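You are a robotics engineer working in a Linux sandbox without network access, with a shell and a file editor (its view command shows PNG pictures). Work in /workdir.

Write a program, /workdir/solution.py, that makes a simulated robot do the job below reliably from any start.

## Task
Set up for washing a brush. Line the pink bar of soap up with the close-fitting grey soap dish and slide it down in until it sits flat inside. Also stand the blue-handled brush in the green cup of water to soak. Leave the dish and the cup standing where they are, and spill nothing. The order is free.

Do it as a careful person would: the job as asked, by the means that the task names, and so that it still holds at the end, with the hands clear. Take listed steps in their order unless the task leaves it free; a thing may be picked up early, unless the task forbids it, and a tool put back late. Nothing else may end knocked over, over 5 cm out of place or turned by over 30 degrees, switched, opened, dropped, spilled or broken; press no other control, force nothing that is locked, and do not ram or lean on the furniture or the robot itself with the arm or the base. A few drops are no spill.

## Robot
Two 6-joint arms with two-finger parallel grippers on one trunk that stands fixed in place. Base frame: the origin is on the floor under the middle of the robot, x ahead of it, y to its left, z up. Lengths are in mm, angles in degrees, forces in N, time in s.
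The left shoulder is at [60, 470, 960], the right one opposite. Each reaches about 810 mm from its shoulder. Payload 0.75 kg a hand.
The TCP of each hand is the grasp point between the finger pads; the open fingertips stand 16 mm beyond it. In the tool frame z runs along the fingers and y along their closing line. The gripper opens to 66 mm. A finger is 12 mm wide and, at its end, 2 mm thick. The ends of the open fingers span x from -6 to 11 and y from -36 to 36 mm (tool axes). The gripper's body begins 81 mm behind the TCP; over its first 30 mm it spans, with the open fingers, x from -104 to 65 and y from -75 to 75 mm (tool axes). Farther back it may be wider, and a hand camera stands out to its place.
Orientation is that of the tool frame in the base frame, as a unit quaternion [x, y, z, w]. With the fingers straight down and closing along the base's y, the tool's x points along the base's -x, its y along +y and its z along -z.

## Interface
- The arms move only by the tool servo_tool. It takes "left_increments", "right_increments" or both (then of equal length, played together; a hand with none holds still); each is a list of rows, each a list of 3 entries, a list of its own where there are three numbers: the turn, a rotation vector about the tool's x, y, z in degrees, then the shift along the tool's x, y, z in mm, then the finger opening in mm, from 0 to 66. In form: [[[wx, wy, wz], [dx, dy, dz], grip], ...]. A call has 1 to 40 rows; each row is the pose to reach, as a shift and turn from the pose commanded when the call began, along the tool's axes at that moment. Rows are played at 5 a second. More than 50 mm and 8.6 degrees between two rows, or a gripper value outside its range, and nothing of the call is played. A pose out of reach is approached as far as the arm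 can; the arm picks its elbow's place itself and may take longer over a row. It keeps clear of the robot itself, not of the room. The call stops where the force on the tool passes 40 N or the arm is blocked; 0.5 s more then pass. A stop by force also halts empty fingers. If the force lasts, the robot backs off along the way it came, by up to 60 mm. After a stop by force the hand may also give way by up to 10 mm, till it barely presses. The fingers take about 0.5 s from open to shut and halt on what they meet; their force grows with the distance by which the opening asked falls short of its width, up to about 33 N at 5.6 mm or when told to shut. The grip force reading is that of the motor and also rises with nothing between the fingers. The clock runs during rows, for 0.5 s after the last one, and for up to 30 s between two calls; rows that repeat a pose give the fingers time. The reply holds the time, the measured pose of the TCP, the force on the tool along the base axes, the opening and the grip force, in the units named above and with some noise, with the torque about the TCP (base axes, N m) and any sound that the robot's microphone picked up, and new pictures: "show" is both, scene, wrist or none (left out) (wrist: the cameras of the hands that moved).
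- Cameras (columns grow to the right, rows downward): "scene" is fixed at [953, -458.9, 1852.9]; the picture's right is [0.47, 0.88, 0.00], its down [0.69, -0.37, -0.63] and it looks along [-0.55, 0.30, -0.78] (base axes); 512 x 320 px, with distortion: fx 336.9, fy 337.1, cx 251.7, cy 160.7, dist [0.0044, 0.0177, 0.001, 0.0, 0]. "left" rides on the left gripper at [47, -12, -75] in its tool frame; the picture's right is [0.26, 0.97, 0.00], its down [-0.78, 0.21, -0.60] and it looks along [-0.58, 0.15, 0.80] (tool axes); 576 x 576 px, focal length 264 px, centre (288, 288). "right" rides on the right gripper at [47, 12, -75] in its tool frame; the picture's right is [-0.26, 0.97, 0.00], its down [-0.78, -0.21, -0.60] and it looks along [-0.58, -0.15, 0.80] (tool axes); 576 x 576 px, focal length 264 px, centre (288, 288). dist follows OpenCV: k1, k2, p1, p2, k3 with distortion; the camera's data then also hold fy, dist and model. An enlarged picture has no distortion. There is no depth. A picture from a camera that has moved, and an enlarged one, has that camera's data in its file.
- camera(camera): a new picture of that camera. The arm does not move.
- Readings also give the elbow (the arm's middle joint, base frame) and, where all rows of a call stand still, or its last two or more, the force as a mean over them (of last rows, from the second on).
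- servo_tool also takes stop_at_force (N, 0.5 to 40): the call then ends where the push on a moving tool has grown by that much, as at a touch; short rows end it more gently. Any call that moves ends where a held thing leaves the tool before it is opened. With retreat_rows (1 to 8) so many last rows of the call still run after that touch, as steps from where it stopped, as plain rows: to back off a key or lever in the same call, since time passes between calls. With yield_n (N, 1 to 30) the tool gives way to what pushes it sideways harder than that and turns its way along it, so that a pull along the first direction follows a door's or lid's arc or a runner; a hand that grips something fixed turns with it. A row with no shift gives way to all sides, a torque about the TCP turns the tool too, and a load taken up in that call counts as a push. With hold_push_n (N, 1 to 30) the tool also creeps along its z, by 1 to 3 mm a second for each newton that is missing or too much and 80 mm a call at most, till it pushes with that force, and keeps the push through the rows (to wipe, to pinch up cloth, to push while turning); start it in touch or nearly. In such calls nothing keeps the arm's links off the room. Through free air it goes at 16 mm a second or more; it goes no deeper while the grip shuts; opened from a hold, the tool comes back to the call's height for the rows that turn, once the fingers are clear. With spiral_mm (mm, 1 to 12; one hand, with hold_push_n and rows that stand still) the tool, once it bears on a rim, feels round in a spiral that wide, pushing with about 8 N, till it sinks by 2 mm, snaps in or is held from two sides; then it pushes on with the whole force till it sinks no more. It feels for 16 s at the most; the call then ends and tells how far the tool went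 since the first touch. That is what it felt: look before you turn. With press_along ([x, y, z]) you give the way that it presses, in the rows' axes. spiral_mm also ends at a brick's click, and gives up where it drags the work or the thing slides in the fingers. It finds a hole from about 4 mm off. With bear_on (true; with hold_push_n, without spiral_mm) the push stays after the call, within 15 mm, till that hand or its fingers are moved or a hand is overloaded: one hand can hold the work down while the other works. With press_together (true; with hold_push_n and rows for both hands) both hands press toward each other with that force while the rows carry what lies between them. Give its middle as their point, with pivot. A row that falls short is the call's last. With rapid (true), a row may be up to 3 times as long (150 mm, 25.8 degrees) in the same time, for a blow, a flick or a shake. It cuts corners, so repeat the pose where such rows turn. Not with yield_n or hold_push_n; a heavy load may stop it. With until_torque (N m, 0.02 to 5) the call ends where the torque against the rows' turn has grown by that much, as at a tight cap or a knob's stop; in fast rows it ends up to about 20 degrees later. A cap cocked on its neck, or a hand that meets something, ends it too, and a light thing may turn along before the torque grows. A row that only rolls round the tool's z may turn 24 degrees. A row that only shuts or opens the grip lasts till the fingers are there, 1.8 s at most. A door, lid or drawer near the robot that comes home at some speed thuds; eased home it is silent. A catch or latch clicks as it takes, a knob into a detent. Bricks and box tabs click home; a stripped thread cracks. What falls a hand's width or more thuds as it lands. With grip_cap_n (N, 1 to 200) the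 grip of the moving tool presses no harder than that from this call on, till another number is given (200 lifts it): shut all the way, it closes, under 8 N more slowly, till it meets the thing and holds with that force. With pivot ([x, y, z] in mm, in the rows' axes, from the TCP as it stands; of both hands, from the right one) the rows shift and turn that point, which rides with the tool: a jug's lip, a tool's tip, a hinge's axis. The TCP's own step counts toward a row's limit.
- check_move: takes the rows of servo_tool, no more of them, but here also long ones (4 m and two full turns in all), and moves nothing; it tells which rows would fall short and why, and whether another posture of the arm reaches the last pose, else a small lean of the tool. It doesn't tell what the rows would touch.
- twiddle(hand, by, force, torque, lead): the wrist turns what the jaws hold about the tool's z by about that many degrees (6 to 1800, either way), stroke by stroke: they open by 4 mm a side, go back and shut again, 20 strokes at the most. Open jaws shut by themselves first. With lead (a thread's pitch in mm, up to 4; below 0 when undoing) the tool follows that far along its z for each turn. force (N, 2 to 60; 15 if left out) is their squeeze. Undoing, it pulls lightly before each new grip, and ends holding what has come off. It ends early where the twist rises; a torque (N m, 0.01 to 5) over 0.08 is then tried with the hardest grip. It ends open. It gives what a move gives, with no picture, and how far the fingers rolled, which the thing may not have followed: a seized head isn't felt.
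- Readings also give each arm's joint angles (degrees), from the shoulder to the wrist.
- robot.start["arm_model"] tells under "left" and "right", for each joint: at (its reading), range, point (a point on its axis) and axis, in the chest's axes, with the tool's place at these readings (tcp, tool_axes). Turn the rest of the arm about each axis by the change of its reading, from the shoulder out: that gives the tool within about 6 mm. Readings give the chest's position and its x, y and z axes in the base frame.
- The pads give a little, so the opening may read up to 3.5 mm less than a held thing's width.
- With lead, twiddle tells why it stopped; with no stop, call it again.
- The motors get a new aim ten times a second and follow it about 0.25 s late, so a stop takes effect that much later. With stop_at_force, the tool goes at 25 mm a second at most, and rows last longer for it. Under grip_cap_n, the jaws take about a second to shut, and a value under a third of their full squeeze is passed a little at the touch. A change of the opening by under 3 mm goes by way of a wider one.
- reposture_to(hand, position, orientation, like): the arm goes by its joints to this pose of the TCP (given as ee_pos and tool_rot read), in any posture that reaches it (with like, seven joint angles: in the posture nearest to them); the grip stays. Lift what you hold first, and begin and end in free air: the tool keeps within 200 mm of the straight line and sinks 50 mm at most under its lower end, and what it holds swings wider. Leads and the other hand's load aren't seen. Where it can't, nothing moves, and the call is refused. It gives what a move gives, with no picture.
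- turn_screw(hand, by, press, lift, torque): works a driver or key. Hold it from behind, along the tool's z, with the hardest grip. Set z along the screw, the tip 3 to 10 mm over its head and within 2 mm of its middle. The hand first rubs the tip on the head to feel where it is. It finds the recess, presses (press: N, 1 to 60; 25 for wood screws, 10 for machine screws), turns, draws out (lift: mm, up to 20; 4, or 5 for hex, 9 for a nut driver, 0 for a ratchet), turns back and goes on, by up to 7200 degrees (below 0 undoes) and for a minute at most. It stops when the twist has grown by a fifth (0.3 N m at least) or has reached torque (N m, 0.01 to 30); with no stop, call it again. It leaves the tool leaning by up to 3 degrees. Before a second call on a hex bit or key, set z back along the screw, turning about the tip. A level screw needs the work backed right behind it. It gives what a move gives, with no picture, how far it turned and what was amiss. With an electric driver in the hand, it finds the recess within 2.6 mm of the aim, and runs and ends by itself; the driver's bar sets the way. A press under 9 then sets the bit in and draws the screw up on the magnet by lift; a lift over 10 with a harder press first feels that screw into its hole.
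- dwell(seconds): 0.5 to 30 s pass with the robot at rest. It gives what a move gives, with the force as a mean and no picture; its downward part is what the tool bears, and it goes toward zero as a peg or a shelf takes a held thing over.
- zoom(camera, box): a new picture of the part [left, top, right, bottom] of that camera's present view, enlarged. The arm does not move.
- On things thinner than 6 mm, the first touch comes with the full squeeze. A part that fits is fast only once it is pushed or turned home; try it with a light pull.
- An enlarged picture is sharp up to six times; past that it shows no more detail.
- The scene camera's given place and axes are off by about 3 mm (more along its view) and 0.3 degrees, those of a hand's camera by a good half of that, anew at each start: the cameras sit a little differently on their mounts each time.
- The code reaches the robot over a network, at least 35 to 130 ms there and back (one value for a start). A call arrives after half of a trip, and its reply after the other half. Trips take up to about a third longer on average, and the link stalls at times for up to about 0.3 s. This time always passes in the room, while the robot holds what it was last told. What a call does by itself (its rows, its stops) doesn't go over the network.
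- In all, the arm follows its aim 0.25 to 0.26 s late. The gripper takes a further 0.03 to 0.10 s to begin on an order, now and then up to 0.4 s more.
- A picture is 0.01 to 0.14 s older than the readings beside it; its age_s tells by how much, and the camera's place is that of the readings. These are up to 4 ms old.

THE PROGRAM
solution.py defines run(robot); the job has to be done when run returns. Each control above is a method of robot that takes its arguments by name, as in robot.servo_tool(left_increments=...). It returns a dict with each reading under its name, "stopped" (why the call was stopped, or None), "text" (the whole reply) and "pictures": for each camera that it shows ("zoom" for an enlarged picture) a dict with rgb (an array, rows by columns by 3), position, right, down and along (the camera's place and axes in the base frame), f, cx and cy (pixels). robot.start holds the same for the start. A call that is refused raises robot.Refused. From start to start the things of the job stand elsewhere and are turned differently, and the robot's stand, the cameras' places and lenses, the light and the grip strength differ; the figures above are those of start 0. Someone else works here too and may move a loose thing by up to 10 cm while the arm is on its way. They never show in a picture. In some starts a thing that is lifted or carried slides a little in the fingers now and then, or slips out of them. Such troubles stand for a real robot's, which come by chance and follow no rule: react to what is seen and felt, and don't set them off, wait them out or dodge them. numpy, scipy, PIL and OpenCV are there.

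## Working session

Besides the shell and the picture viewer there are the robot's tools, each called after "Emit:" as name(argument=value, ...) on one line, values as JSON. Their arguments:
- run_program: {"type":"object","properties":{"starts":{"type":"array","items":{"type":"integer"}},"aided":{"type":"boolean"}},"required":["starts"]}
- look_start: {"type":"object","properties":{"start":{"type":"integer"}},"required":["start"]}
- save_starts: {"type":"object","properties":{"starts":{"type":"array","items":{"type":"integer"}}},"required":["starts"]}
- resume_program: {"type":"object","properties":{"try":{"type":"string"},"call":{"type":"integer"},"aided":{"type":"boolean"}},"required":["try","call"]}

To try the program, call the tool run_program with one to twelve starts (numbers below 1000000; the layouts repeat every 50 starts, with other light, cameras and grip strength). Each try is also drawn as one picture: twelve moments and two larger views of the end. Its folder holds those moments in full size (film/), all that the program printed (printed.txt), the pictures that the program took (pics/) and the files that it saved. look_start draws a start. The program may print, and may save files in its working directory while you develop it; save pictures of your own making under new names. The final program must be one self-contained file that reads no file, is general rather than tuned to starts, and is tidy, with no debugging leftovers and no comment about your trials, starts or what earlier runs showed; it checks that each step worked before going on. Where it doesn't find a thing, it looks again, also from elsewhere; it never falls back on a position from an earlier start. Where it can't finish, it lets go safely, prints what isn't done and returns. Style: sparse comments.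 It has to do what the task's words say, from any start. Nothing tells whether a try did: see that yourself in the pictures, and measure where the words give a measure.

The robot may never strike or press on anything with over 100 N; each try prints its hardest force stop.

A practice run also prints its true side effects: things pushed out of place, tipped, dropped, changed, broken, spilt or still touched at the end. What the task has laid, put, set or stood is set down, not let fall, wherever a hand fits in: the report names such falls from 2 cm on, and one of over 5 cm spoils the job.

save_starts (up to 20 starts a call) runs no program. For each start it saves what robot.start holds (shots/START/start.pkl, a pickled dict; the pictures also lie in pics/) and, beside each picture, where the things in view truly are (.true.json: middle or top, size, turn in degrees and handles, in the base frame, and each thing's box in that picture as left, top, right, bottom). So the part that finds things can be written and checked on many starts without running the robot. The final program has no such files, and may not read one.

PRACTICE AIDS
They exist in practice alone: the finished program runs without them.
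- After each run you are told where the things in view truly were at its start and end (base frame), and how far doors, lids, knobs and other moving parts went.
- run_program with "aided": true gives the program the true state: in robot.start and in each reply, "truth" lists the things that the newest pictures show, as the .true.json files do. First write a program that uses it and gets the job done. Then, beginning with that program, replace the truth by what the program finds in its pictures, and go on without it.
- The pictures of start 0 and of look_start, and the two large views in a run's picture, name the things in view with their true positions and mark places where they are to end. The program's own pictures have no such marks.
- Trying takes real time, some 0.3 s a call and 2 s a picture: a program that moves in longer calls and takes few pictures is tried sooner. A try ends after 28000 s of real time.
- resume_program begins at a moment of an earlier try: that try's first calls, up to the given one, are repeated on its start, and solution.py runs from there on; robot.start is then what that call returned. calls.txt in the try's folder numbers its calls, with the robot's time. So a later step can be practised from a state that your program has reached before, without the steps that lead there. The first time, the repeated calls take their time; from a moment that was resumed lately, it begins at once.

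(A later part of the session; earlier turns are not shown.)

View /workdir/w0.png

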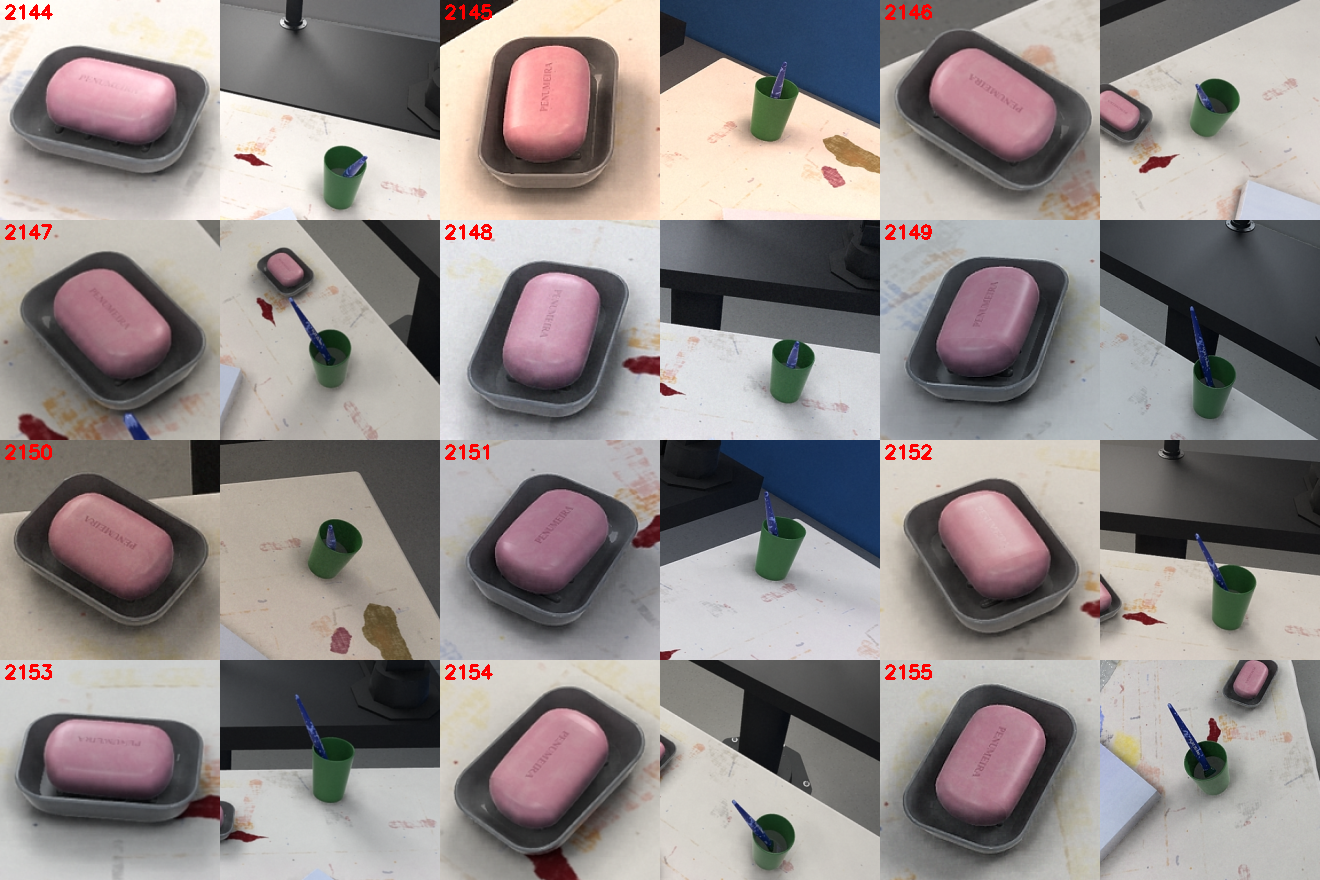

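View /workdir/w1.png

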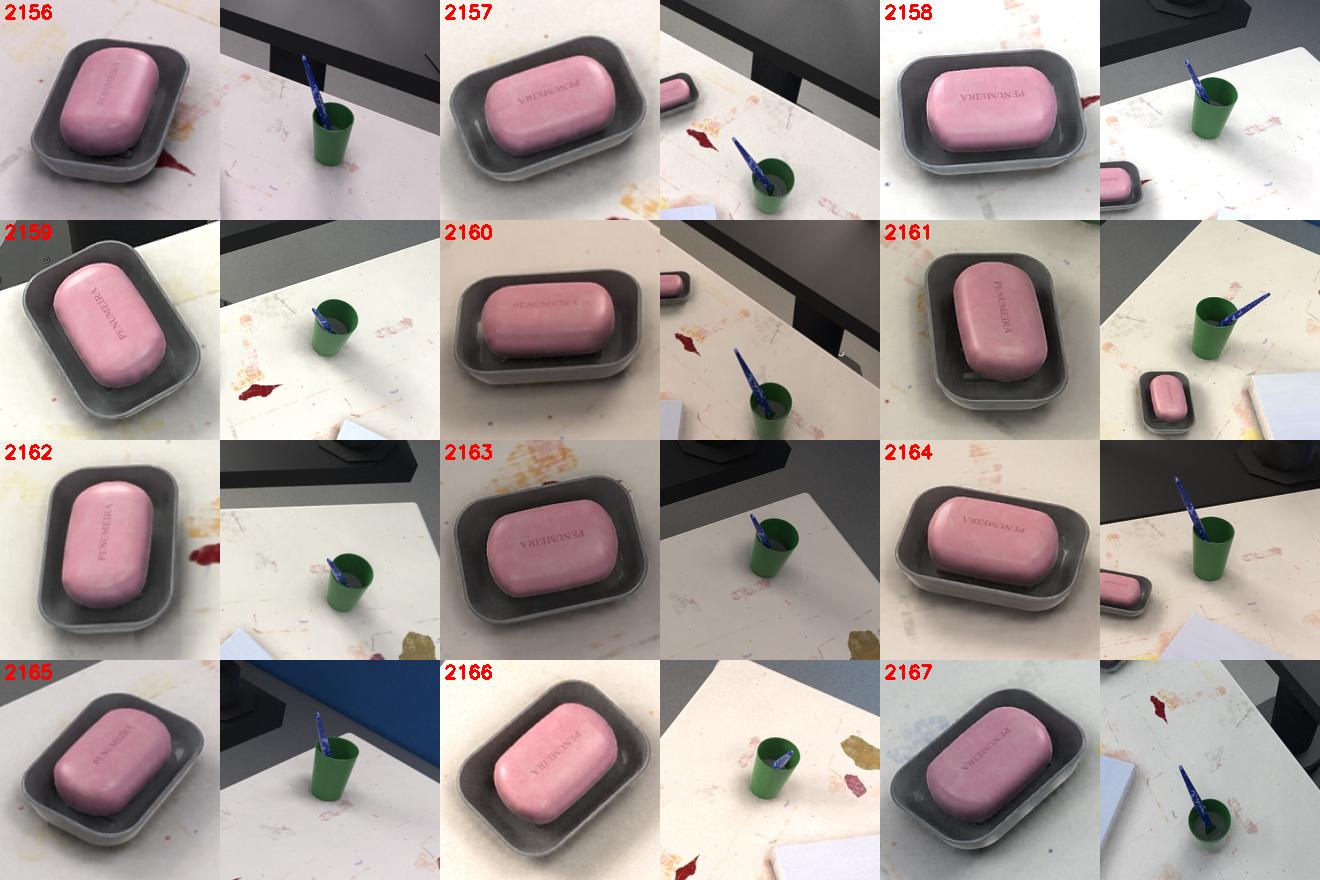

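View /workdir/runs/072_start2161/film.png

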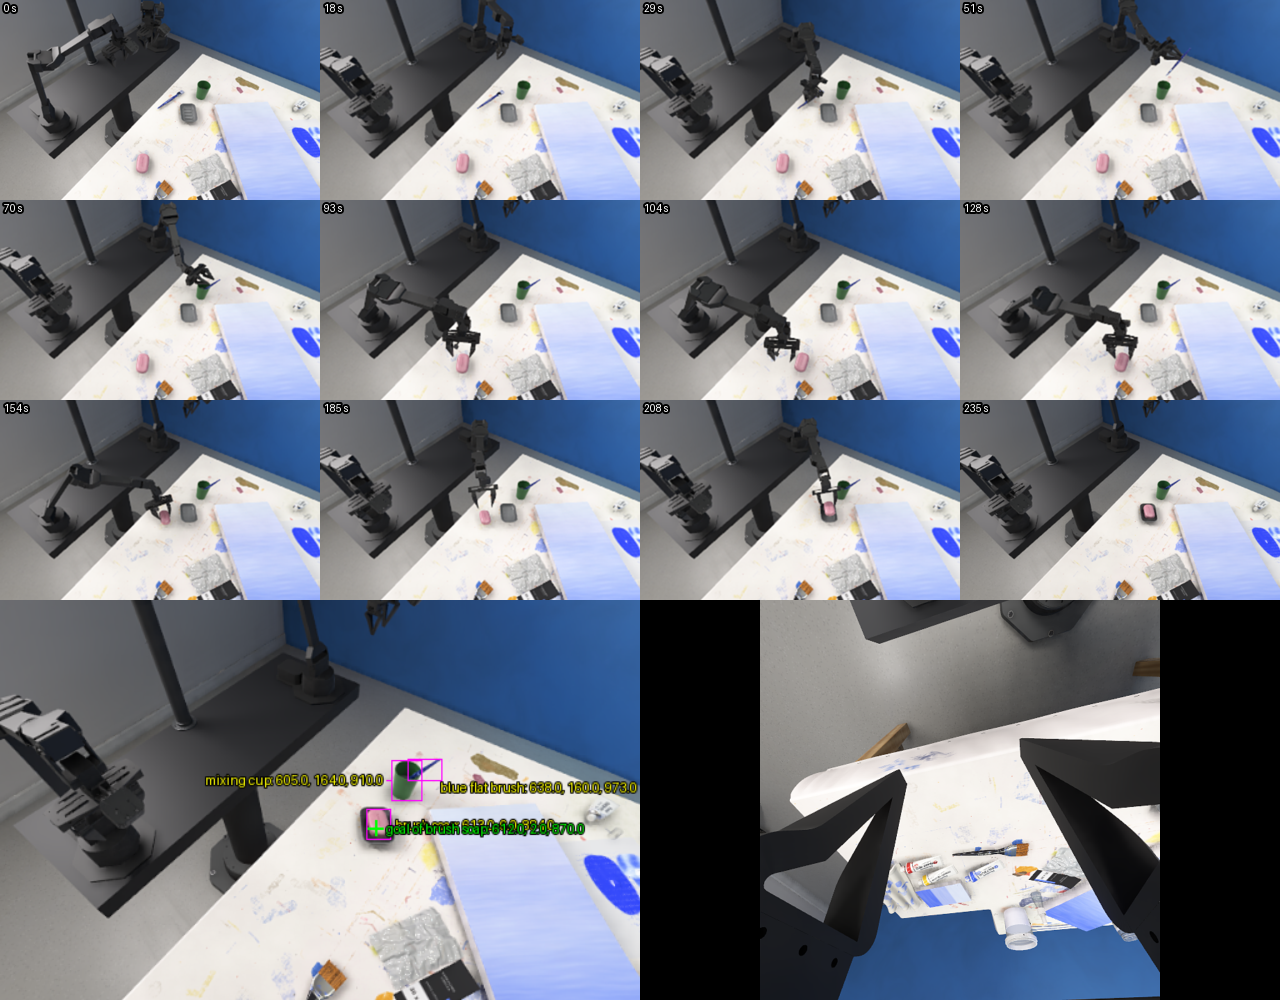

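View /workdir/runs/071_start2148/film.png

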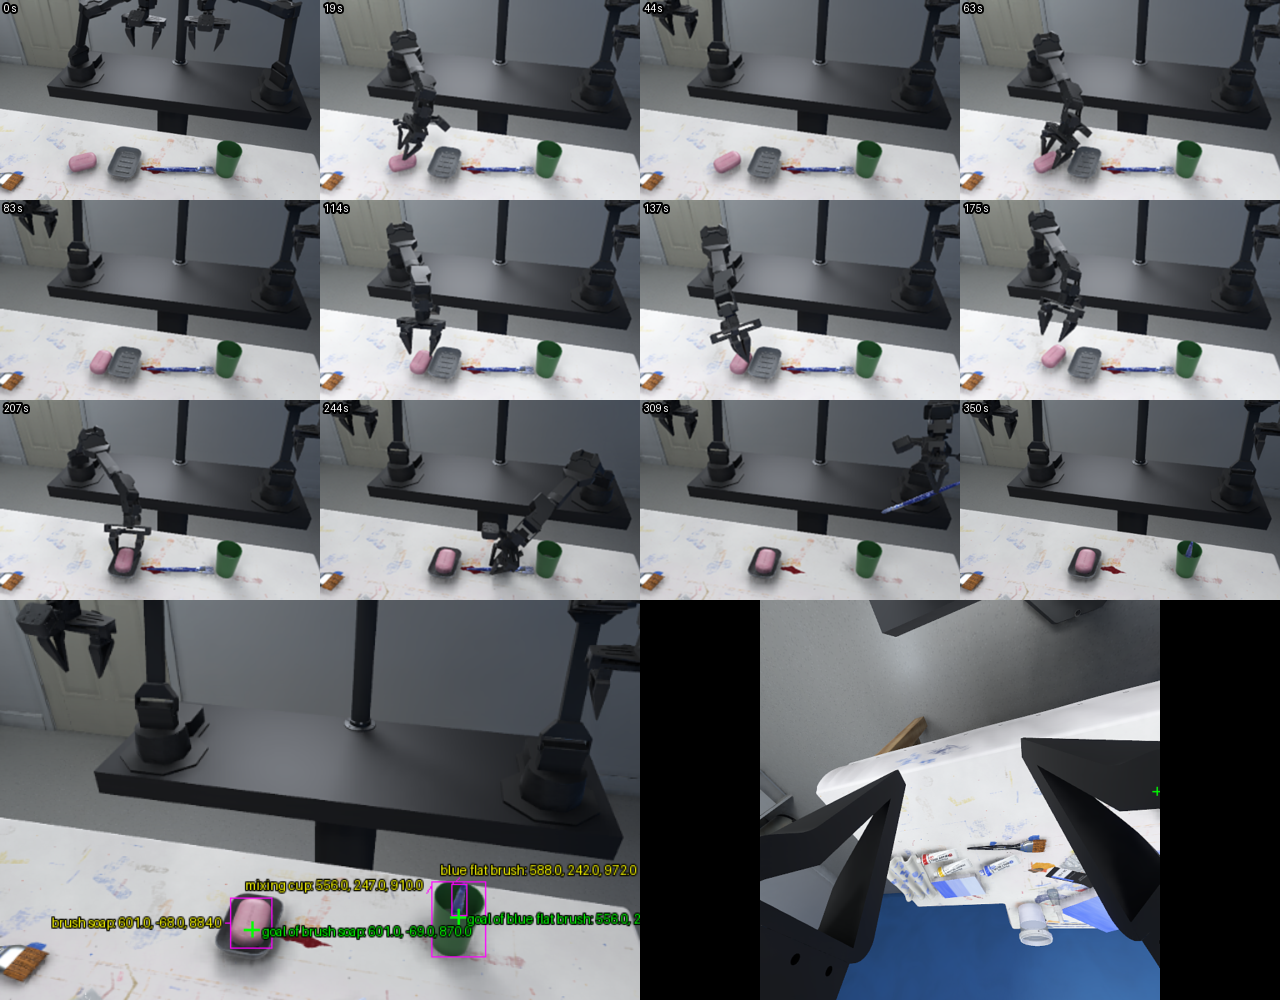

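```bash
cd /workdir && wc -l src/* && sed -n 1,330p src/f_job.py
```

```text
   92 src/a_geom.py
  108 src/b_view.py
  376 src/c_things.py
  103 src/d_map.py
  250 src/e_arm.py
  570 src/f_job.py
 1499 total
# ---------------------------------------------------------------- the job

DETOUR = 6.0  # the strain that justifies laying a thing down to grip it anew
CRAMPED = 40.0  # the strain that justifies letting the fingers touch the dish
PUSH = 46.0  # how far a thing is pushed when the fingers cannot get at it
SURE, CERTAIN = 0.65, 0.9  # the merits from which a thing counts as seen, and as needing no second look
SLANTS = 0, -8, 8, -16, 16, -30, 30, -60, 60
TRIES = 12


def excess(value, scale):
    return (np.maximum(value, 0) / scale) ** 2


class Job:
    def __init__(self, robot):
        self.robot = robot
        self.arms = [Arm(robot, "left"), Arm(robot, "right")]
        self.dish, self.cup = Dish(), Cup()
        self.soap, self.brush = Soap(self.dish), Brush(self.cup)
        self.things = [self.cup, self.dish, self.soap, self.brush]
        self.scene = View(robot.start["pictures"]["scene"])
        self.edge = self.scene.near_edge()
        self.scene.trim_table(self.edge)
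        self.map = TableMap()

    # ------------------------------------------------------------ seeing

    def enlarge(self, pixel, width, beyond):
        size = np.minimum(np.array([1, 0.625]) * max(width, 86), self.scene.size)
        corner = np.clip(pixel - size / 2, 0, self.scene.size - size)
        box = np.r_[corner, corner + size].round().astype(int).tolist()
        view = View(self.robot.zoom(camera="scene", box=box)["pictures"]["zoom"])
        view.trim_table(self.edge)
        for arm in self.arms:
            arm.hide_in(view, beyond)
        return view

    def zoom(self, point, width=400):
        return self.enlarge(self.scene.project(point), width / self.scene.mm_per_pixel(point), point)

    def sweep(self):
        """Enlarged pictures of the whole work area; they also go into the map."""
        middle = np.array([480, 0, TABLE])
        width = max(440 / self.scene.mm_per_pixel(middle), 86)
        stride = np.array([0.88, 0.53]) * width
        uv = self.scene.project(np.array(list(product(range(250, 760, 25), range(-550, 560, 25), [TABLE]))))
        uv = uv[self.scene.shows(uv) & (sample(self.scene.table, uv) > 0)]
        counts = np.ceil(np.ptp(uv, axis=0) / stride)
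        first = (uv.min(0) + uv.max(0) - counts * stride) / 2
        cells, numbers = np.unique((uv - first) // stride, axis=0, return_counts=True)
        views = [self.enlarge(first + (cell + 0.5) * stride, width, middle) for cell in cells[numbers > 6]]
        for view in views:
            self.map.add(view)
        return views

    def hand_view(self, arm):
        """The hand's picture, and whether it told where the hand truly is."""
        view = arm.picture()
        fix = self.map.locate(view, arm.pose, arm.mount)
        if fix:
            arm.adjust_to(*fix)
        view.pose = arm.pose @ arm.mount
        return view, bool(fix)

    def may_lean(self, thing):
        return any(other.distance(carry(thing.pose, thing.points)).min() < 20 for other in self.others(thing))

    def others(self, *left_out):
        carried = [arm.load for arm in self.arms]
        return [thing for thing in self.things if thing.pose is not None and thing not in [*left_out, *carried]]

    def mask_cup(self, thing, view):
        """The cup is tall enough to hide the things on the table."""
        if thing is not self.cup and self.cup.pose is not None:
            points = carry(self.cup.pose, self.cup.upper_part)
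            ahead = view.depth(points) > 5
            if ahead.any():
                view.hide(points[ahead])
        return view

    def look_closely(self, thing, point):
        """The best match for the thing round the point, after its merit."""
        for _ in range(2):
            view = self.mask_cup(thing, self.zoom(point))
            for arm in self.arms:
                if arm.load:
                    view.hide(carry(arm.pose @ inv(arm.grasp), arm.load.hull))
            merit, T = (0, None) if thing.pose is None or thing.holder else thing.judge(view, thing.pose)
            if merit < CERTAIN:
                merit, T = best_of([(merit, T), *thing.detect(view)])
            if merit < 0.3 or norm(thing.middle(T) - point) < 35:
                break
            point = thing.middle(T)
        return merit, T

    def confirm(self, thing, *points):
        """Look round the points, and take the thing to be where it matches best."""
        merit, T = 0, None
        for point in points:
            if merit < CERTAIN:
                merit, T = best_of([(merit, T), self.look_closely(thing, point)])
        if merit > SURE:
            thing.pose = T
        return merit > SURE

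    def spot(self, thing, views):
        found = [item for view in views for item in thing.detect(self.mask_cup(thing, view))]
        found.sort(key=lambda item: -item[0])
        return self.confirm(thing, *[thing.middle(T) for merit, T in found[:4] if merit > 0.2])

    def search(self, thing):
        """Look for the thing with the cameras of the free hands."""
        for arm in self.arms:
            if arm.load is None:
                for y in (330, 80):
                    self.travel(arm, shift(390, y * arm.side, 1110) @ turn("y", 195))
                    view, located = self.hand_view(arm)
                    view.trim_table(self.edge)
                    merit, T = best_of(thing.detect(self.mask_cup(thing, view)))
                    if merit > (SURE if located else 0.5):
                        thing.pose = T
                        self.park(arm)
                        return True
                self.park(arm)
        return False

    def find(self, thing, views=()):
        found = (thing.pose is not None and self.confirm(thing, thing.middle(thing.pose))
                 or self.spot(thing, views) or self.spot(thing, self.sweep()) or self.search(thing))
        if not found:
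            thing.pose = None
        return found

    def find_in_holder(self, thing, views=()):
        view = self.zoom(thing.holder.middle(thing.holder.pose), thing.holder.surround)
        T = thing.pose_in_holder([view, *views])
        if T is not None:
            thing.pose = T
        out_of_sight = view.shows(view.project(carry(thing.holder.pose, thing.holder.core))).mean() < 0.4
        return T is not None or out_of_sight and thing.pose is not None and thing.is_home()

    # ------------------------------------------------------------ planning

    def clearance(self, arm, q, gap, obstacles, carried=None):
        """The least distance of the arm, and of what it carries, from the table and the obstacles."""
        tool = arm.frames(q)[2]
        tips = np.vstack([finger(gap, -1), finger(gap, 1)] + ([] if carried is None else [carried]))
        parts = [(carry(tool, tips), -6), (carry(tool, BODY), 3), (arm.links(q), 45)]
        least = np.inf
        for points, radius in parts:
            walls = np.minimum(790 - points[..., 0], 680 - np.abs(points[..., 1]))
            floor = points[..., 2] - TABLE + (28 if radius < 0 else 0)
            distances = [walls, floor] + [thing.distance(points) for thing in obstacles]
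            least = np.minimum(least, np.min(distances, axis=(0, -1)) - radius)
        return least

    def swing_room(self, arm, q):
        """How near the brush could come to the cup if it slid and swung down in the fingers."""
        if arm.load is not self.brush or self.cup.pose is None:
            return np.inf
        tool = arm.frames(q)[2]
        ways = np.linspace((tool @ inv(arm.grasp))[:, :3, 0], -UP, 5)
        ways /= norm(ways, axis=-1, keepdims=True)
        return self.cup.distance((tool @ PADS)[:, :3] + np.multiply.outer(np.linspace(0, 195, 9), ways)).min()

    def strain(self, arm, poses, thing, left_out, rise):
        """How awkward it is to come down to each tool pose."""
        flat = poses.reshape(-1, 4, 4)
        total = np.zeros(len(flat))
        for share in (0, 0.33, 0.67, 1):
            usable = np.isfinite(total)
            q, lean = arm.solve(raised(flat[usable], share * rise))
            lean = lean / (1 + 2 * share)
            slack = arm.slack(q)[:, [0, 1, 3, 4, 5]].min(1)
            room = np.full(len(q), -1.0)
            fits = (lean < 16) & (slack > 3)
            room[fits] = self.clearance(arm, q[fits], thing.opening, self.others(thing, *left_out))
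            cost = (excess(lean, 3.5) + excess(60 - q[:, 2], 15) + excess(20 - slack, 10)
                    + excess(30 - room, 11) + excess(8 - room, 1.5))
            total[usable] = np.maximum(total[usable], np.where(room > 0, cost, np.inf))
        return total.reshape(poses.shape[:-2])

    def home_strain(self, arm, thing, grasps):
        poses = thing.homes()[:, None] @ grasps
        cost = self.strain(arm, poses, thing, thing.passable, thing.stages[0]) + thing.home_strain
        if thing is self.brush:  # a lean of the tool would swing its tip off the cup's mouth
            cost += excess(arm.solve(raised(poses, thing.stages[1]))[1], 1.5)
        return cost

    def hindrance(self):
        """For each home of the brush, how much its handle there would hinder setting the soap in."""
        soap, lying, costs = self.soap, self.brush.pose, []
        if self.dish.pose is None or soap.pose is not None and soap.is_home():
            return 0
        for pose in self.brush.standing():
            self.brush.pose = pose
            costs.append(min(self.home_strain(arm, soap, soap.grasps[SPOTS == 0]).min() for arm in self.arms))
        self.brush.pose = lying
        costs = np.minimum(costs, 100)
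        return np.max([np.roll(costs, swing) for swing in range(-2, 3)], 0)[:, None] - costs.min()

    def room(self, thing, poses):
        return np.min([other.distance(carry(poses, thing.hull)) for other in self.others(thing)], axis=(0, -1))

    def rests(self, thing):
        """Poses on the bare table where the thing can be laid."""
        places = np.array(list(product(range(280, 600, 35), range(-420, 421, 40), [TABLE + thing.rest])))
        poses = (shift(places)[:, None] @ turn("z", np.arange(0, 360, 20))).reshape(-1, 4, 4)
        room = np.minimum(self.room(thing, poses), self.map.room(carry(poses, thing.hull)).min(1) + 12)
        return poses[room >= min(35, np.percentile(room, 95))]

    def onward(self, thing, rests):
        """The least strain of taking the thing home from each of the rests."""
        grasps, own_strain = thing.grasps[SPOTS == 0], thing.grasp_strain[SPOTS == 0]
        return np.min([self.strain(arm, rests[:, None] @ grasps, thing, [], 60)
                       + own_strain + self.home_strain(arm, thing, grasps).min(0) for arm in self.arms], axis=(0, 2))

    def easiest(self, thing, cost):
        """The arm and the number of the pose with the least cost."""
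        if np.isinf(cost.min()):
            thing.blocked += 1
            raise Setback("it cannot be reached")
        a, g = np.unravel_index(cost.argmin(), cost.shape)
        return self.arms[a], g

    def taking(self, thing, left_out=()):
        poses = thing.pose @ thing.grasps
        return np.array([self.strain(arm, poses, thing, left_out, 70) for arm in self.arms]) + thing.grasp_strain

    def choose_grasp(self, thing):
        taking = np.minimum(self.taking(thing), self.taking(thing, thing.passable) + CRAMPED)
        cost = taking + [self.home_strain(arm, thing, thing.grasps).min(0) for arm in self.arms]
        if cost.min() > taking.min() + DETOUR:
            rests = self.rests(thing)
            onward = self.onward(thing, rests)[:, None] + DETOUR
            for arm, direct, first in zip(self.arms, cost, taking):
                usable = first < taking.min() + DETOUR
                laying = self.strain(arm, rests[:, None] @ thing.grasps[usable], thing, [], 60)
                direct[usable] = np.minimum(direct[usable], first[usable] + (laying + onward).min(0))
        arm, g = self.easiest(thing, cost)
        return arm, thing.grasps[g]

    def choose_rest(self, arm, thing, onward=True):
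        """Where to lay the load, and the strain; one that has turned in the fingers goes down at a slant."""
        rests = self.rests(thing)
        for slant in SLANTS:
            tilted = turn("y", slant)
            poses = rests @ raised(tilted, thing.hull[:, 2].min() - carry(tilted, thing.hull)[:, 2].min())
            cost = self.strain(arm, poses @ arm.grasp, thing, [], 60) + abs(slant) / 2
            if np.isfinite(cost.min()):
                cost += norm(rests[:, :3, 3] - arm.pose[:3, 3], axis=1) / 400
                if onward:
                    cost += self.onward(thing, rests)
                return poses[cost.argmin()], cost.min()
        return None, np.inf

    def choose_stroke(self, thing):
        """Tool poses that take shut fingertips behind the thing and push it to where it is nearer and has more room."""
        ways = turn("z", heading(thing.pose[:3, 0]) + thing.pushes)[:, :3, 0]
        ends = shift(PUSH * ways) @ thing.pose
        far = np.min([norm(ends[:, :3, 3] - arm.shoulder, axis=1) for arm in self.arms], 0)
        room = self.room(thing, ends)
        way = ways[(np.maximum(far, 560) / 3 + excess(40 - room, 8) + excess(-room, 2)).argmin()]
        behind = (thing.hull @ thing.pose[:3, :3].T @ way).min()
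        run = np.linspace(behind - (32 if self.may_lean(thing) else 9), behind + PUSH, 40)
        points = [*thing.middle(thing.pose)[:2], TABLE + 12] + np.outer(run, way)
        points[:, 2] = TABLE + np.clip(40 - thing.holder.distance(points), 1.5 * thing.rest, 37)
        tools = (turn("z", np.arange(0, 180, 15))[:, None] @ thing.grasps[SPOTS == 0]).reshape(-1, 4, 4)
        strokes = shift(points) @ tools[:, None]
        cost = [self.strain(arm, strokes[:, [0, -1]], thing, thing.passable, 60).max(1) for arm in self.arms]
        arm, g = self.easiest(thing, cost + excess(angle(tools[:, :3, 2], -UP), 15))
        return arm, strokes[g]

    # ------------------------------------------------------------ moving

    def travel(self, arm, T):
        """Go to the pose T by the lowest way that keeps clear of everything."""
        goal = arm.joints_for(T)
        carried = carry(inv(arm.grasp), arm.load.hull) if arm.load else None
        best, most = None, -np.inf
        for rise, drop in sorted(product((0, 25, 60, 110, 170, 240), (0, 25, 60, 110, 170)), key=sum):
            path = arm.path(goal, rise, drop)
            room = self.clearance(arm, path, arm.gap, self.others(), carried)
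            spare = min(room.min() - min(room[0], room[-1], 35), room[20:-20].min() - (20 if arm.load else 35),
                        self.swing_room(arm, path[20:-20]) - 10)
            if spare > most:
                best, most = path, spare
            if spare > -2:
                break
        arm.follow(best)
        arm.settle(goal, 5, 2)

    def pass_by(self, arm, poses):
        """Carry the load to the nearest of the tool poses that is clear of other things and of the table's edge."""
        way = norm(poses[:, :3, 3] - arm.pose[:3, 3], axis=1)
        cost = (way / 5 + self.strain(arm, poses, arm.load, [], 0) + excess(self.edge + 115 - poses[:, 0, 3], 12)
                + excess(42 - self.room(arm.load, poses @ inv(arm.grasp)), 7))
        if np.isfinite(cost.min()) and way[cost.argmin()] > 20:
            self.travel(arm, poses[cost.argmin()])

    def back_off(self, arm):
        """Rise out of the work, opening the fingers if they hold nothing."""
        if arm.load is None and arm.grip == 0:
            arm.set_grip(min(arm.gap + 14, 66))
        lowest = carry(arm.pose @ inv(arm.grasp), arm.load.hull)[:, 2].min() if arm.load else arm.pose[2, 3] - 16
        height = (115 if arm.load is self.brush else 42) + TABLE - lowest
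        if height > 5:
            arm.move(raised(arm.pose, height), tries=0)

    def park(self, arm):
        if np.abs(arm.readings - PARKED).max() > 5:
            if arm.pose[2, 3] < 1100 or abs(arm.q[3]) > 30:
                self.travel(arm, arm.frames(PARKED)[2])
            arm.reposture(PARKED)
        if arm.grip != 66:
            arm.set_grip(66)

    def descend(self, arm, sight, stages, within, way=UP):
        """Come down in stages, looking and correcting at each; `sight` tells the pose to reach."""
        goal = sight()
        for height in stages:
            for _ in range(3):
                arm.move(shift(height * way) @ goal)
                goal = sight()
                if norm(arm.miss(shift(height * way) @ goal)[:2]) < within:
                    break
        return goal

    # ------------------------------------------------------------ handling
```

```bash
cd /workdir && cmp solution.py runs/072_start2167/solution.py && cmp solution.py runs/069_start2121/solution.py && echo same-as-tried; python -m py_compile solution.py && echo compiles; awk 'length>120' solution.py | wc -l; grep -nE "open\(|pickle|truth|imwrite|\.save|np\.load|sleep|import " solution.py; echo ---; grep -n "#" solution.py | grep -v -- "----" ; echo ---; sed -n 330,570p src/f_job.py
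```

```text
same-as-tried
compiles
0
7:from functools import cached_property
8:from itertools import product
10:import cv2
11:import numpy as np
12:from scipy.spatial.transform import Rotation
---
16:PADS = np.array([3, 0, 10, 1.0])  # where the fingers pinch, in the tool's frame
203:# How far a thing may differ from a guess: turns about, then shifts along, its own axes.
487:    # Points that look plain, pale blue (the bristles) and deep blue.
496:    stages, slant, pushes = (180, 105, 55, 20), 0.3, np.array([-90, 90])  # the slant centres its tip in the cup's mouth
685:OFFSET_RANGE = np.array([0.9, 0.9, 1.2, 3, 3, 3, 7.5, 7.5, 3])  # of the six joints, then of the shoulder's place
692:# The open fingers' edges as the camera sees them, projected on the plane of the tips.
828:            if self.q[2] < 56:  # the straighter the elbow, the more the joints' friction reads as a force
932:DETOUR = 6.0  # the strain that justifies laying a thing down to grip it anew
933:CRAMPED = 40.0  # the strain that justifies letting the fingers touch the dish
934:PUSH = 46.0  # how far a thing is pushed when the fingers cannot get at it
935:SURE, CERTAIN = 0.65, 0.9  # the merits from which a thing counts as seen, and as needing no second look
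1116:        if thing is self.brush:  # a lean of the tool would swing its tip off the cup's mouth
1385:        if thing is self.brush:  # raise it over the table, and where it would miss the cup if it dangled
---
    # ------------------------------------------------------------ handling

    def track(self, thing, views, leeway, firm):
        views = [self.mask_cup(thing, view) for view in views]
        for reach in (10, 28):
            T, support, visible = thing.fit(views, thing.pose, leeway, reach)
            if visible < 0.2:
                return
            if support > firm:
                thing.pose = T
                return
        raise Setback(f"the {thing.name} is not where it was")

    def look_at(self, arm, thing, in_doubt=False):
        wrist, located = self.hand_view(arm)
        views = [wrist, self.zoom(thing.middle(thing.pose))] if located else [wrist]
        if in_doubt and thing is self.brush and thing.merit(wrist, thing.pose) < 0.3:
            T, good = thing.leaning(views)
            thing.pose = T if good else thing.pose
        if self.may_lean(thing):
            self.track(thing, views, LOOSE, 0.5)
            thing.pose = thing.with_roll(wrist, thing.pose)
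        else:
            thing.pose = shift(*thing.pose[:2, 3], TABLE + thing.rest) @ turn("z", heading(thing.pose[:3, 0]))
            self.track(thing, views, LYING if located else LOOSE * [0.3, 0.3, 1, 1, 1, 1], thing.firm)
        if max(thing.merit(view, thing.pose) for view in views) < 0.1:
            raise Setback("it looks different from close by")

    def approach(self, thing):
        arm, grasp = self.choose_grasp(thing)
        self.park(self.arms[arm is self.arms[0]])
        if arm.grip != thing.opening:
            arm.set_grip(thing.opening)
        self.travel(arm, raised(thing.pose @ grasp, 85))
        return arm, grasp

    def pick(self, thing):
        def sight():
            self.look_at(arm, thing)
            return thing.pose @ grasp

        arm, grasp = self.approach(thing)
        if self.may_lean(thing) or thing.tries > 1:
            self.look_at(arm, thing, in_doubt=True)
            arm, grasp = self.approach(thing)
        crowded = self.may_lean(thing)
        goal = self.descend(arm, sight, (thing.rest + 18,), 2.5)
        arm.move(goal, step=8, tries=1)
        goal = sight()
        if arm.miss(goal)[2] < -3 and not crowded:
            arm.move(goal, step=8, tries=0)
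        if norm(arm.miss(goal) @ thing.pose[:3, :3] / thing.play) > 1:
            raise Setback("the fingers did not get round it")
        arm.set_grip(0)
        if not thing.widths[0] < arm.gap < thing.widths[1] + (0 if crowded else 5):
            raise Setback("the fingers missed it or caught something else too")
        arm.load, arm.grasp = thing, inv(thing.pose) @ arm.pose
        arm.move(raised(arm.pose, TABLE + thing.rest + 42 - min(thing.pose[2, 3], TABLE + 40)), tries=0)
        return arm

    def look_at_load(self, arm):
        """Measure how the load sits in the fingers; returns views in which it is masked."""
        thing = arm.load
        wrist, located = self.hand_view(arm)
        guess = arm.pose @ inv(arm.grasp)
        scene = self.zoom(guess[:3, 3] + guess[:3, 0] * (thing is self.brush) * 90, 520)
        views = [wrist] if thing is self.soap else [scene] + [wrist] * located
        T, support, _ = thing.fit(views, guess, GRIPPED, 16)
        if support < 0.6 and thing is self.brush:
            far, far_support, _ = thing.fit(views, thing.slid([scene, wrist], guess, arm.pose), GRIPPED, 16)
            if far_support > max(support + 0.25, 0.65):
                arm.grasp = inv(far) @ arm.pose
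                raise Setback("it has moved in the fingers")
        if support > 0.35:
            arm.grasp = inv(thing.with_roll(wrist, T)) @ arm.pose
        thing.pose = arm.pose @ inv(arm.grasp)
        for view in (wrist, scene):
            view.hide(carry(thing.pose, thing.points))
        return [scene, wrist] if located else views

    def release(self, arm, goal):
        """Fingers that part widely inside the dish can jam in it, so see that the load has stayed behind."""
        thing, held = arm.load, arm.gap
        for parting in thing.partings:
            arm.move(goal, step=5, tries=1)
            thing.pose, arm.load = arm.pose @ inv(arm.grasp), None
            arm.set_grip(held + parting)
            closing = arm.pose[:3, 1]
            away = -arm.pose[:3, 2] if abs(thing.pose[2, 0]) > 0.7 else UP - closing * closing[2]
            arm.move(shift(68 * away) @ arm.pose, tries=0)
            wrist, located = self.hand_view(arm)
            if thing.fit([wrist], arm.pose @ inv(arm.grasp), GRIPPED)[1] < 0.6:
                break
        return [wrist] * located

    def lay_down(self, arm, rest):
        def sight():
            self.look_at_load(arm)
            return rest @ arm.grasp

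        if rest is None:
            raise Setback("there is no place to lay it")
        self.travel(arm, raised(rest @ arm.grasp, 42))
        self.release(arm, self.descend(arm, sight, (15,), 8))

    def place(self, arm):
        thing = arm.load
        self.look_at_load(arm)
        self.confirm(thing.holder, thing.holder.middle(thing.holder.pose))
        cost = self.home_strain(arm, thing, arm.grasp[None])[:, 0]
        if cost.min() > DETOUR:
            rest, other_cost = self.choose_rest(arm, thing)
            if other_cost + DETOUR < cost.min():
                return self.lay_down(arm, rest)
        if np.isinf(cost.min()):
            raise Setback(f"the {thing.holder.name} cannot be reached")

        def sight():
            self.track(thing.holder, self.look_at_load(arm), LYING, thing.holder.firm)
            if thing is self.brush and not thing.clears_rim():
                raise Setback("its tip would miss the cup")
            return thing.homes()[cost.argmin()] @ arm.grasp

        home = thing.homes()[cost.argmin()]
        way = UP - [*home[:2, 0] * thing.slant, 0]
        above = shift(thing.stages[0] * way) @ home @ arm.grasp
        if thing is self.brush:  # raise it over the table, and where it would miss the cup if it dangled
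            self.pass_by(arm, shift(list(product(range(0, 131, 10), range(-120, 121, 20), [0]))) @ arm.pose)
            self.pass_by(arm, shift(rounded_box(130, 130, 130, 0) + [*(self.cup.pose - above)[:2, 3], 0]) @ above)
        self.travel(arm, above)
        goal = self.descend(arm, sight, thing.stages[1:], 2 if thing is self.soap else 5, way)
        self.find_in_holder(thing, self.release(arm, goal))

    def tip_flat(self, soap):
        """The bar can come to rest on its rounded edge; a touch on its higher side tips it flat."""
        cost = np.array([self.strain(arm, soap.touches(), soap, [self.dish], 60) for arm in self.arms])
        arm, g = self.easiest(soap, cost + soap.grasp_strain[SPOTS == 0])

        def sight():
            self.look_at(arm, soap)
            return soap.touches()[g]

        self.travel(arm, raised(soap.touches()[g], 60))
        goal = self.descend(arm, sight, (15,), 2)
        if not soap.is_home():
            arm.set_grip(0)
            arm.move(goal, step=3, tries=1)
            arm.move(raised(arm.pose, 30), step=4, tries=0)

    def rake(self, thing):
        def sight():
            self.hand_view(arm)
            return stroke[0]

        arm, stroke = self.choose_stroke(thing)
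        thing.blocked = min(thing.blocked, 1)
        self.travel(arm, raised(stroke[0], 70))
        self.descend(arm, sight, (40,), 4)
        arm.set_grip(0)
        arm.move(stroke[0], step=8)
        arm.follow([arm.joints_for(T) for T in stroke], step=4)

    def attempt(self, thing):
        if thing.pose is None or thing.holder.pose is None:
            thing.tries += 3
            raise Setback(f"it or the {thing.holder.name} is not to be seen")
        if thing is self.soap and thing.tries % 3:
            if thing.is_inside():
                return self.tip_flat(thing)
            if thing.is_beside(10 if self.taking(thing).min() < CRAMPED else 25):
                return self.rake(thing)
        if thing.blocked > 1 and thing.tries % 3:
            return self.rake(thing)
        if thing is self.brush:
            thing.home_strain = self.hindrance()
        arm = self.pick(thing)
        for _ in range(2):
            try:
                return self.place(arm)
            except Setback as setback:
                if arm.load is None:
                    raise
                print(f"Coming in afresh with the {thing.name}: {setback}.")
                self.back_off(arm)
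                if not self.find(thing.holder):
                    raise
        self.place(arm)

    def clear(self, arm):
        """Lay down what the hand holds and take the hand out of the way."""
        for _ in range(4):
            try:
                self.back_off(arm)
                if arm.load:
                    self.lay_down(arm, self.choose_rest(arm, arm.load, onward=False)[0])
                return self.park(arm)
            except Setback as setback:
                print(f"The {arm.name} hand is not clear yet: {setback}.")

    def survey(self):
        """Find everything; returns the things that are not home yet."""
        views = []
        if not self.map.weight.any():
            views = self.sweep()
            for arm in self.arms:
                self.hand_view(arm)
        for holder in (self.cup, self.dish):
            self.find(holder, views)
        left = []
        for thing in (self.soap, self.brush):
            if thing.holder.pose is None or not self.find_in_holder(thing):
                self.find(thing, views)
                left.append(thing)
            elif not thing.is_home():
                left.append(thing)
        return left

    def work(self):
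        left = [self.soap, self.brush]
        for _ in range(3 * TRIES):
            for arm in self.arms:
                self.clear(arm)
            try:
                left = self.survey()
                thing = min(left, key=lambda thing: (thing.tries // 8, thing.blocked), default=None)
                if thing is None or thing.tries >= TRIES or any(arm.load for arm in self.arms):
                    break
                thing.tries += 1
                print(f"Working on the {thing.name}.")
                self.attempt(thing)
            except Setback as setback:
                print(f"Setback: {setback}.")
        return left


def run(robot):
    left = Job(robot).work()
    for thing in left:
        print(f"Not done: the {thing.name} is not in the {thing.holder.name}.")
    if not left:
        print("Done: the soap lies in the dish and the brush stands in the cup.")
```

```bash
cd /workdir && for d in runs/069_* runs/070_* runs/071_* runs/072_*; do n=$(grep -c "slipped out" $d/printed.txt); o=$(grep "Setback" $d/printed.txt | grep -v "slipped out" | grep -v "not where it was" | tr '\n' ' '); [ $n -gt 0 -o -n "$o" ] && echo "$d slips=$n $o"; done; echo; grep -l "^Done" runs/069_*/printed.txt runs/07[012]_*/printed.txt | wc -l; grep -l "slipped out" runs/069_*/printed.txt runs/07[012]_*/printed.txt | wc -l; cat runs/069_*/printed.txt runs/07[012]_*/printed.txt | sort | uniq -c
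```

```text
runs/069_start2122 slips=1 
runs/069_start2125 slips=2 
runs/069_start2129 slips=1 
runs/070_start2134 slips=1 
runs/070_start2135 slips=2 
runs/070_start2140 slips=2 
runs/070_start2141 slips=1 
runs/071_start2147 slips=1 
runs/071_start2148 slips=2 Setback: the fingers did not get round it. 
runs/071_start2154 slips=1 
runs/072_start2161 slips=0 Setback: it cannot be reached. 

48
10
      1 Coming in afresh with the brush: it has moved in the fingers.
     48 Done: the soap lies in the dish and the brush stands in the cup.
      1 Setback: it cannot be reached.
     14 Setback: it slipped out.
      5 Setback: the brush is not where it was.
      1 Setback: the fingers did not get round it.
     14 Setback: the soap is not where it was.
     62 Working on the brush.
     86 Working on the soap.
```

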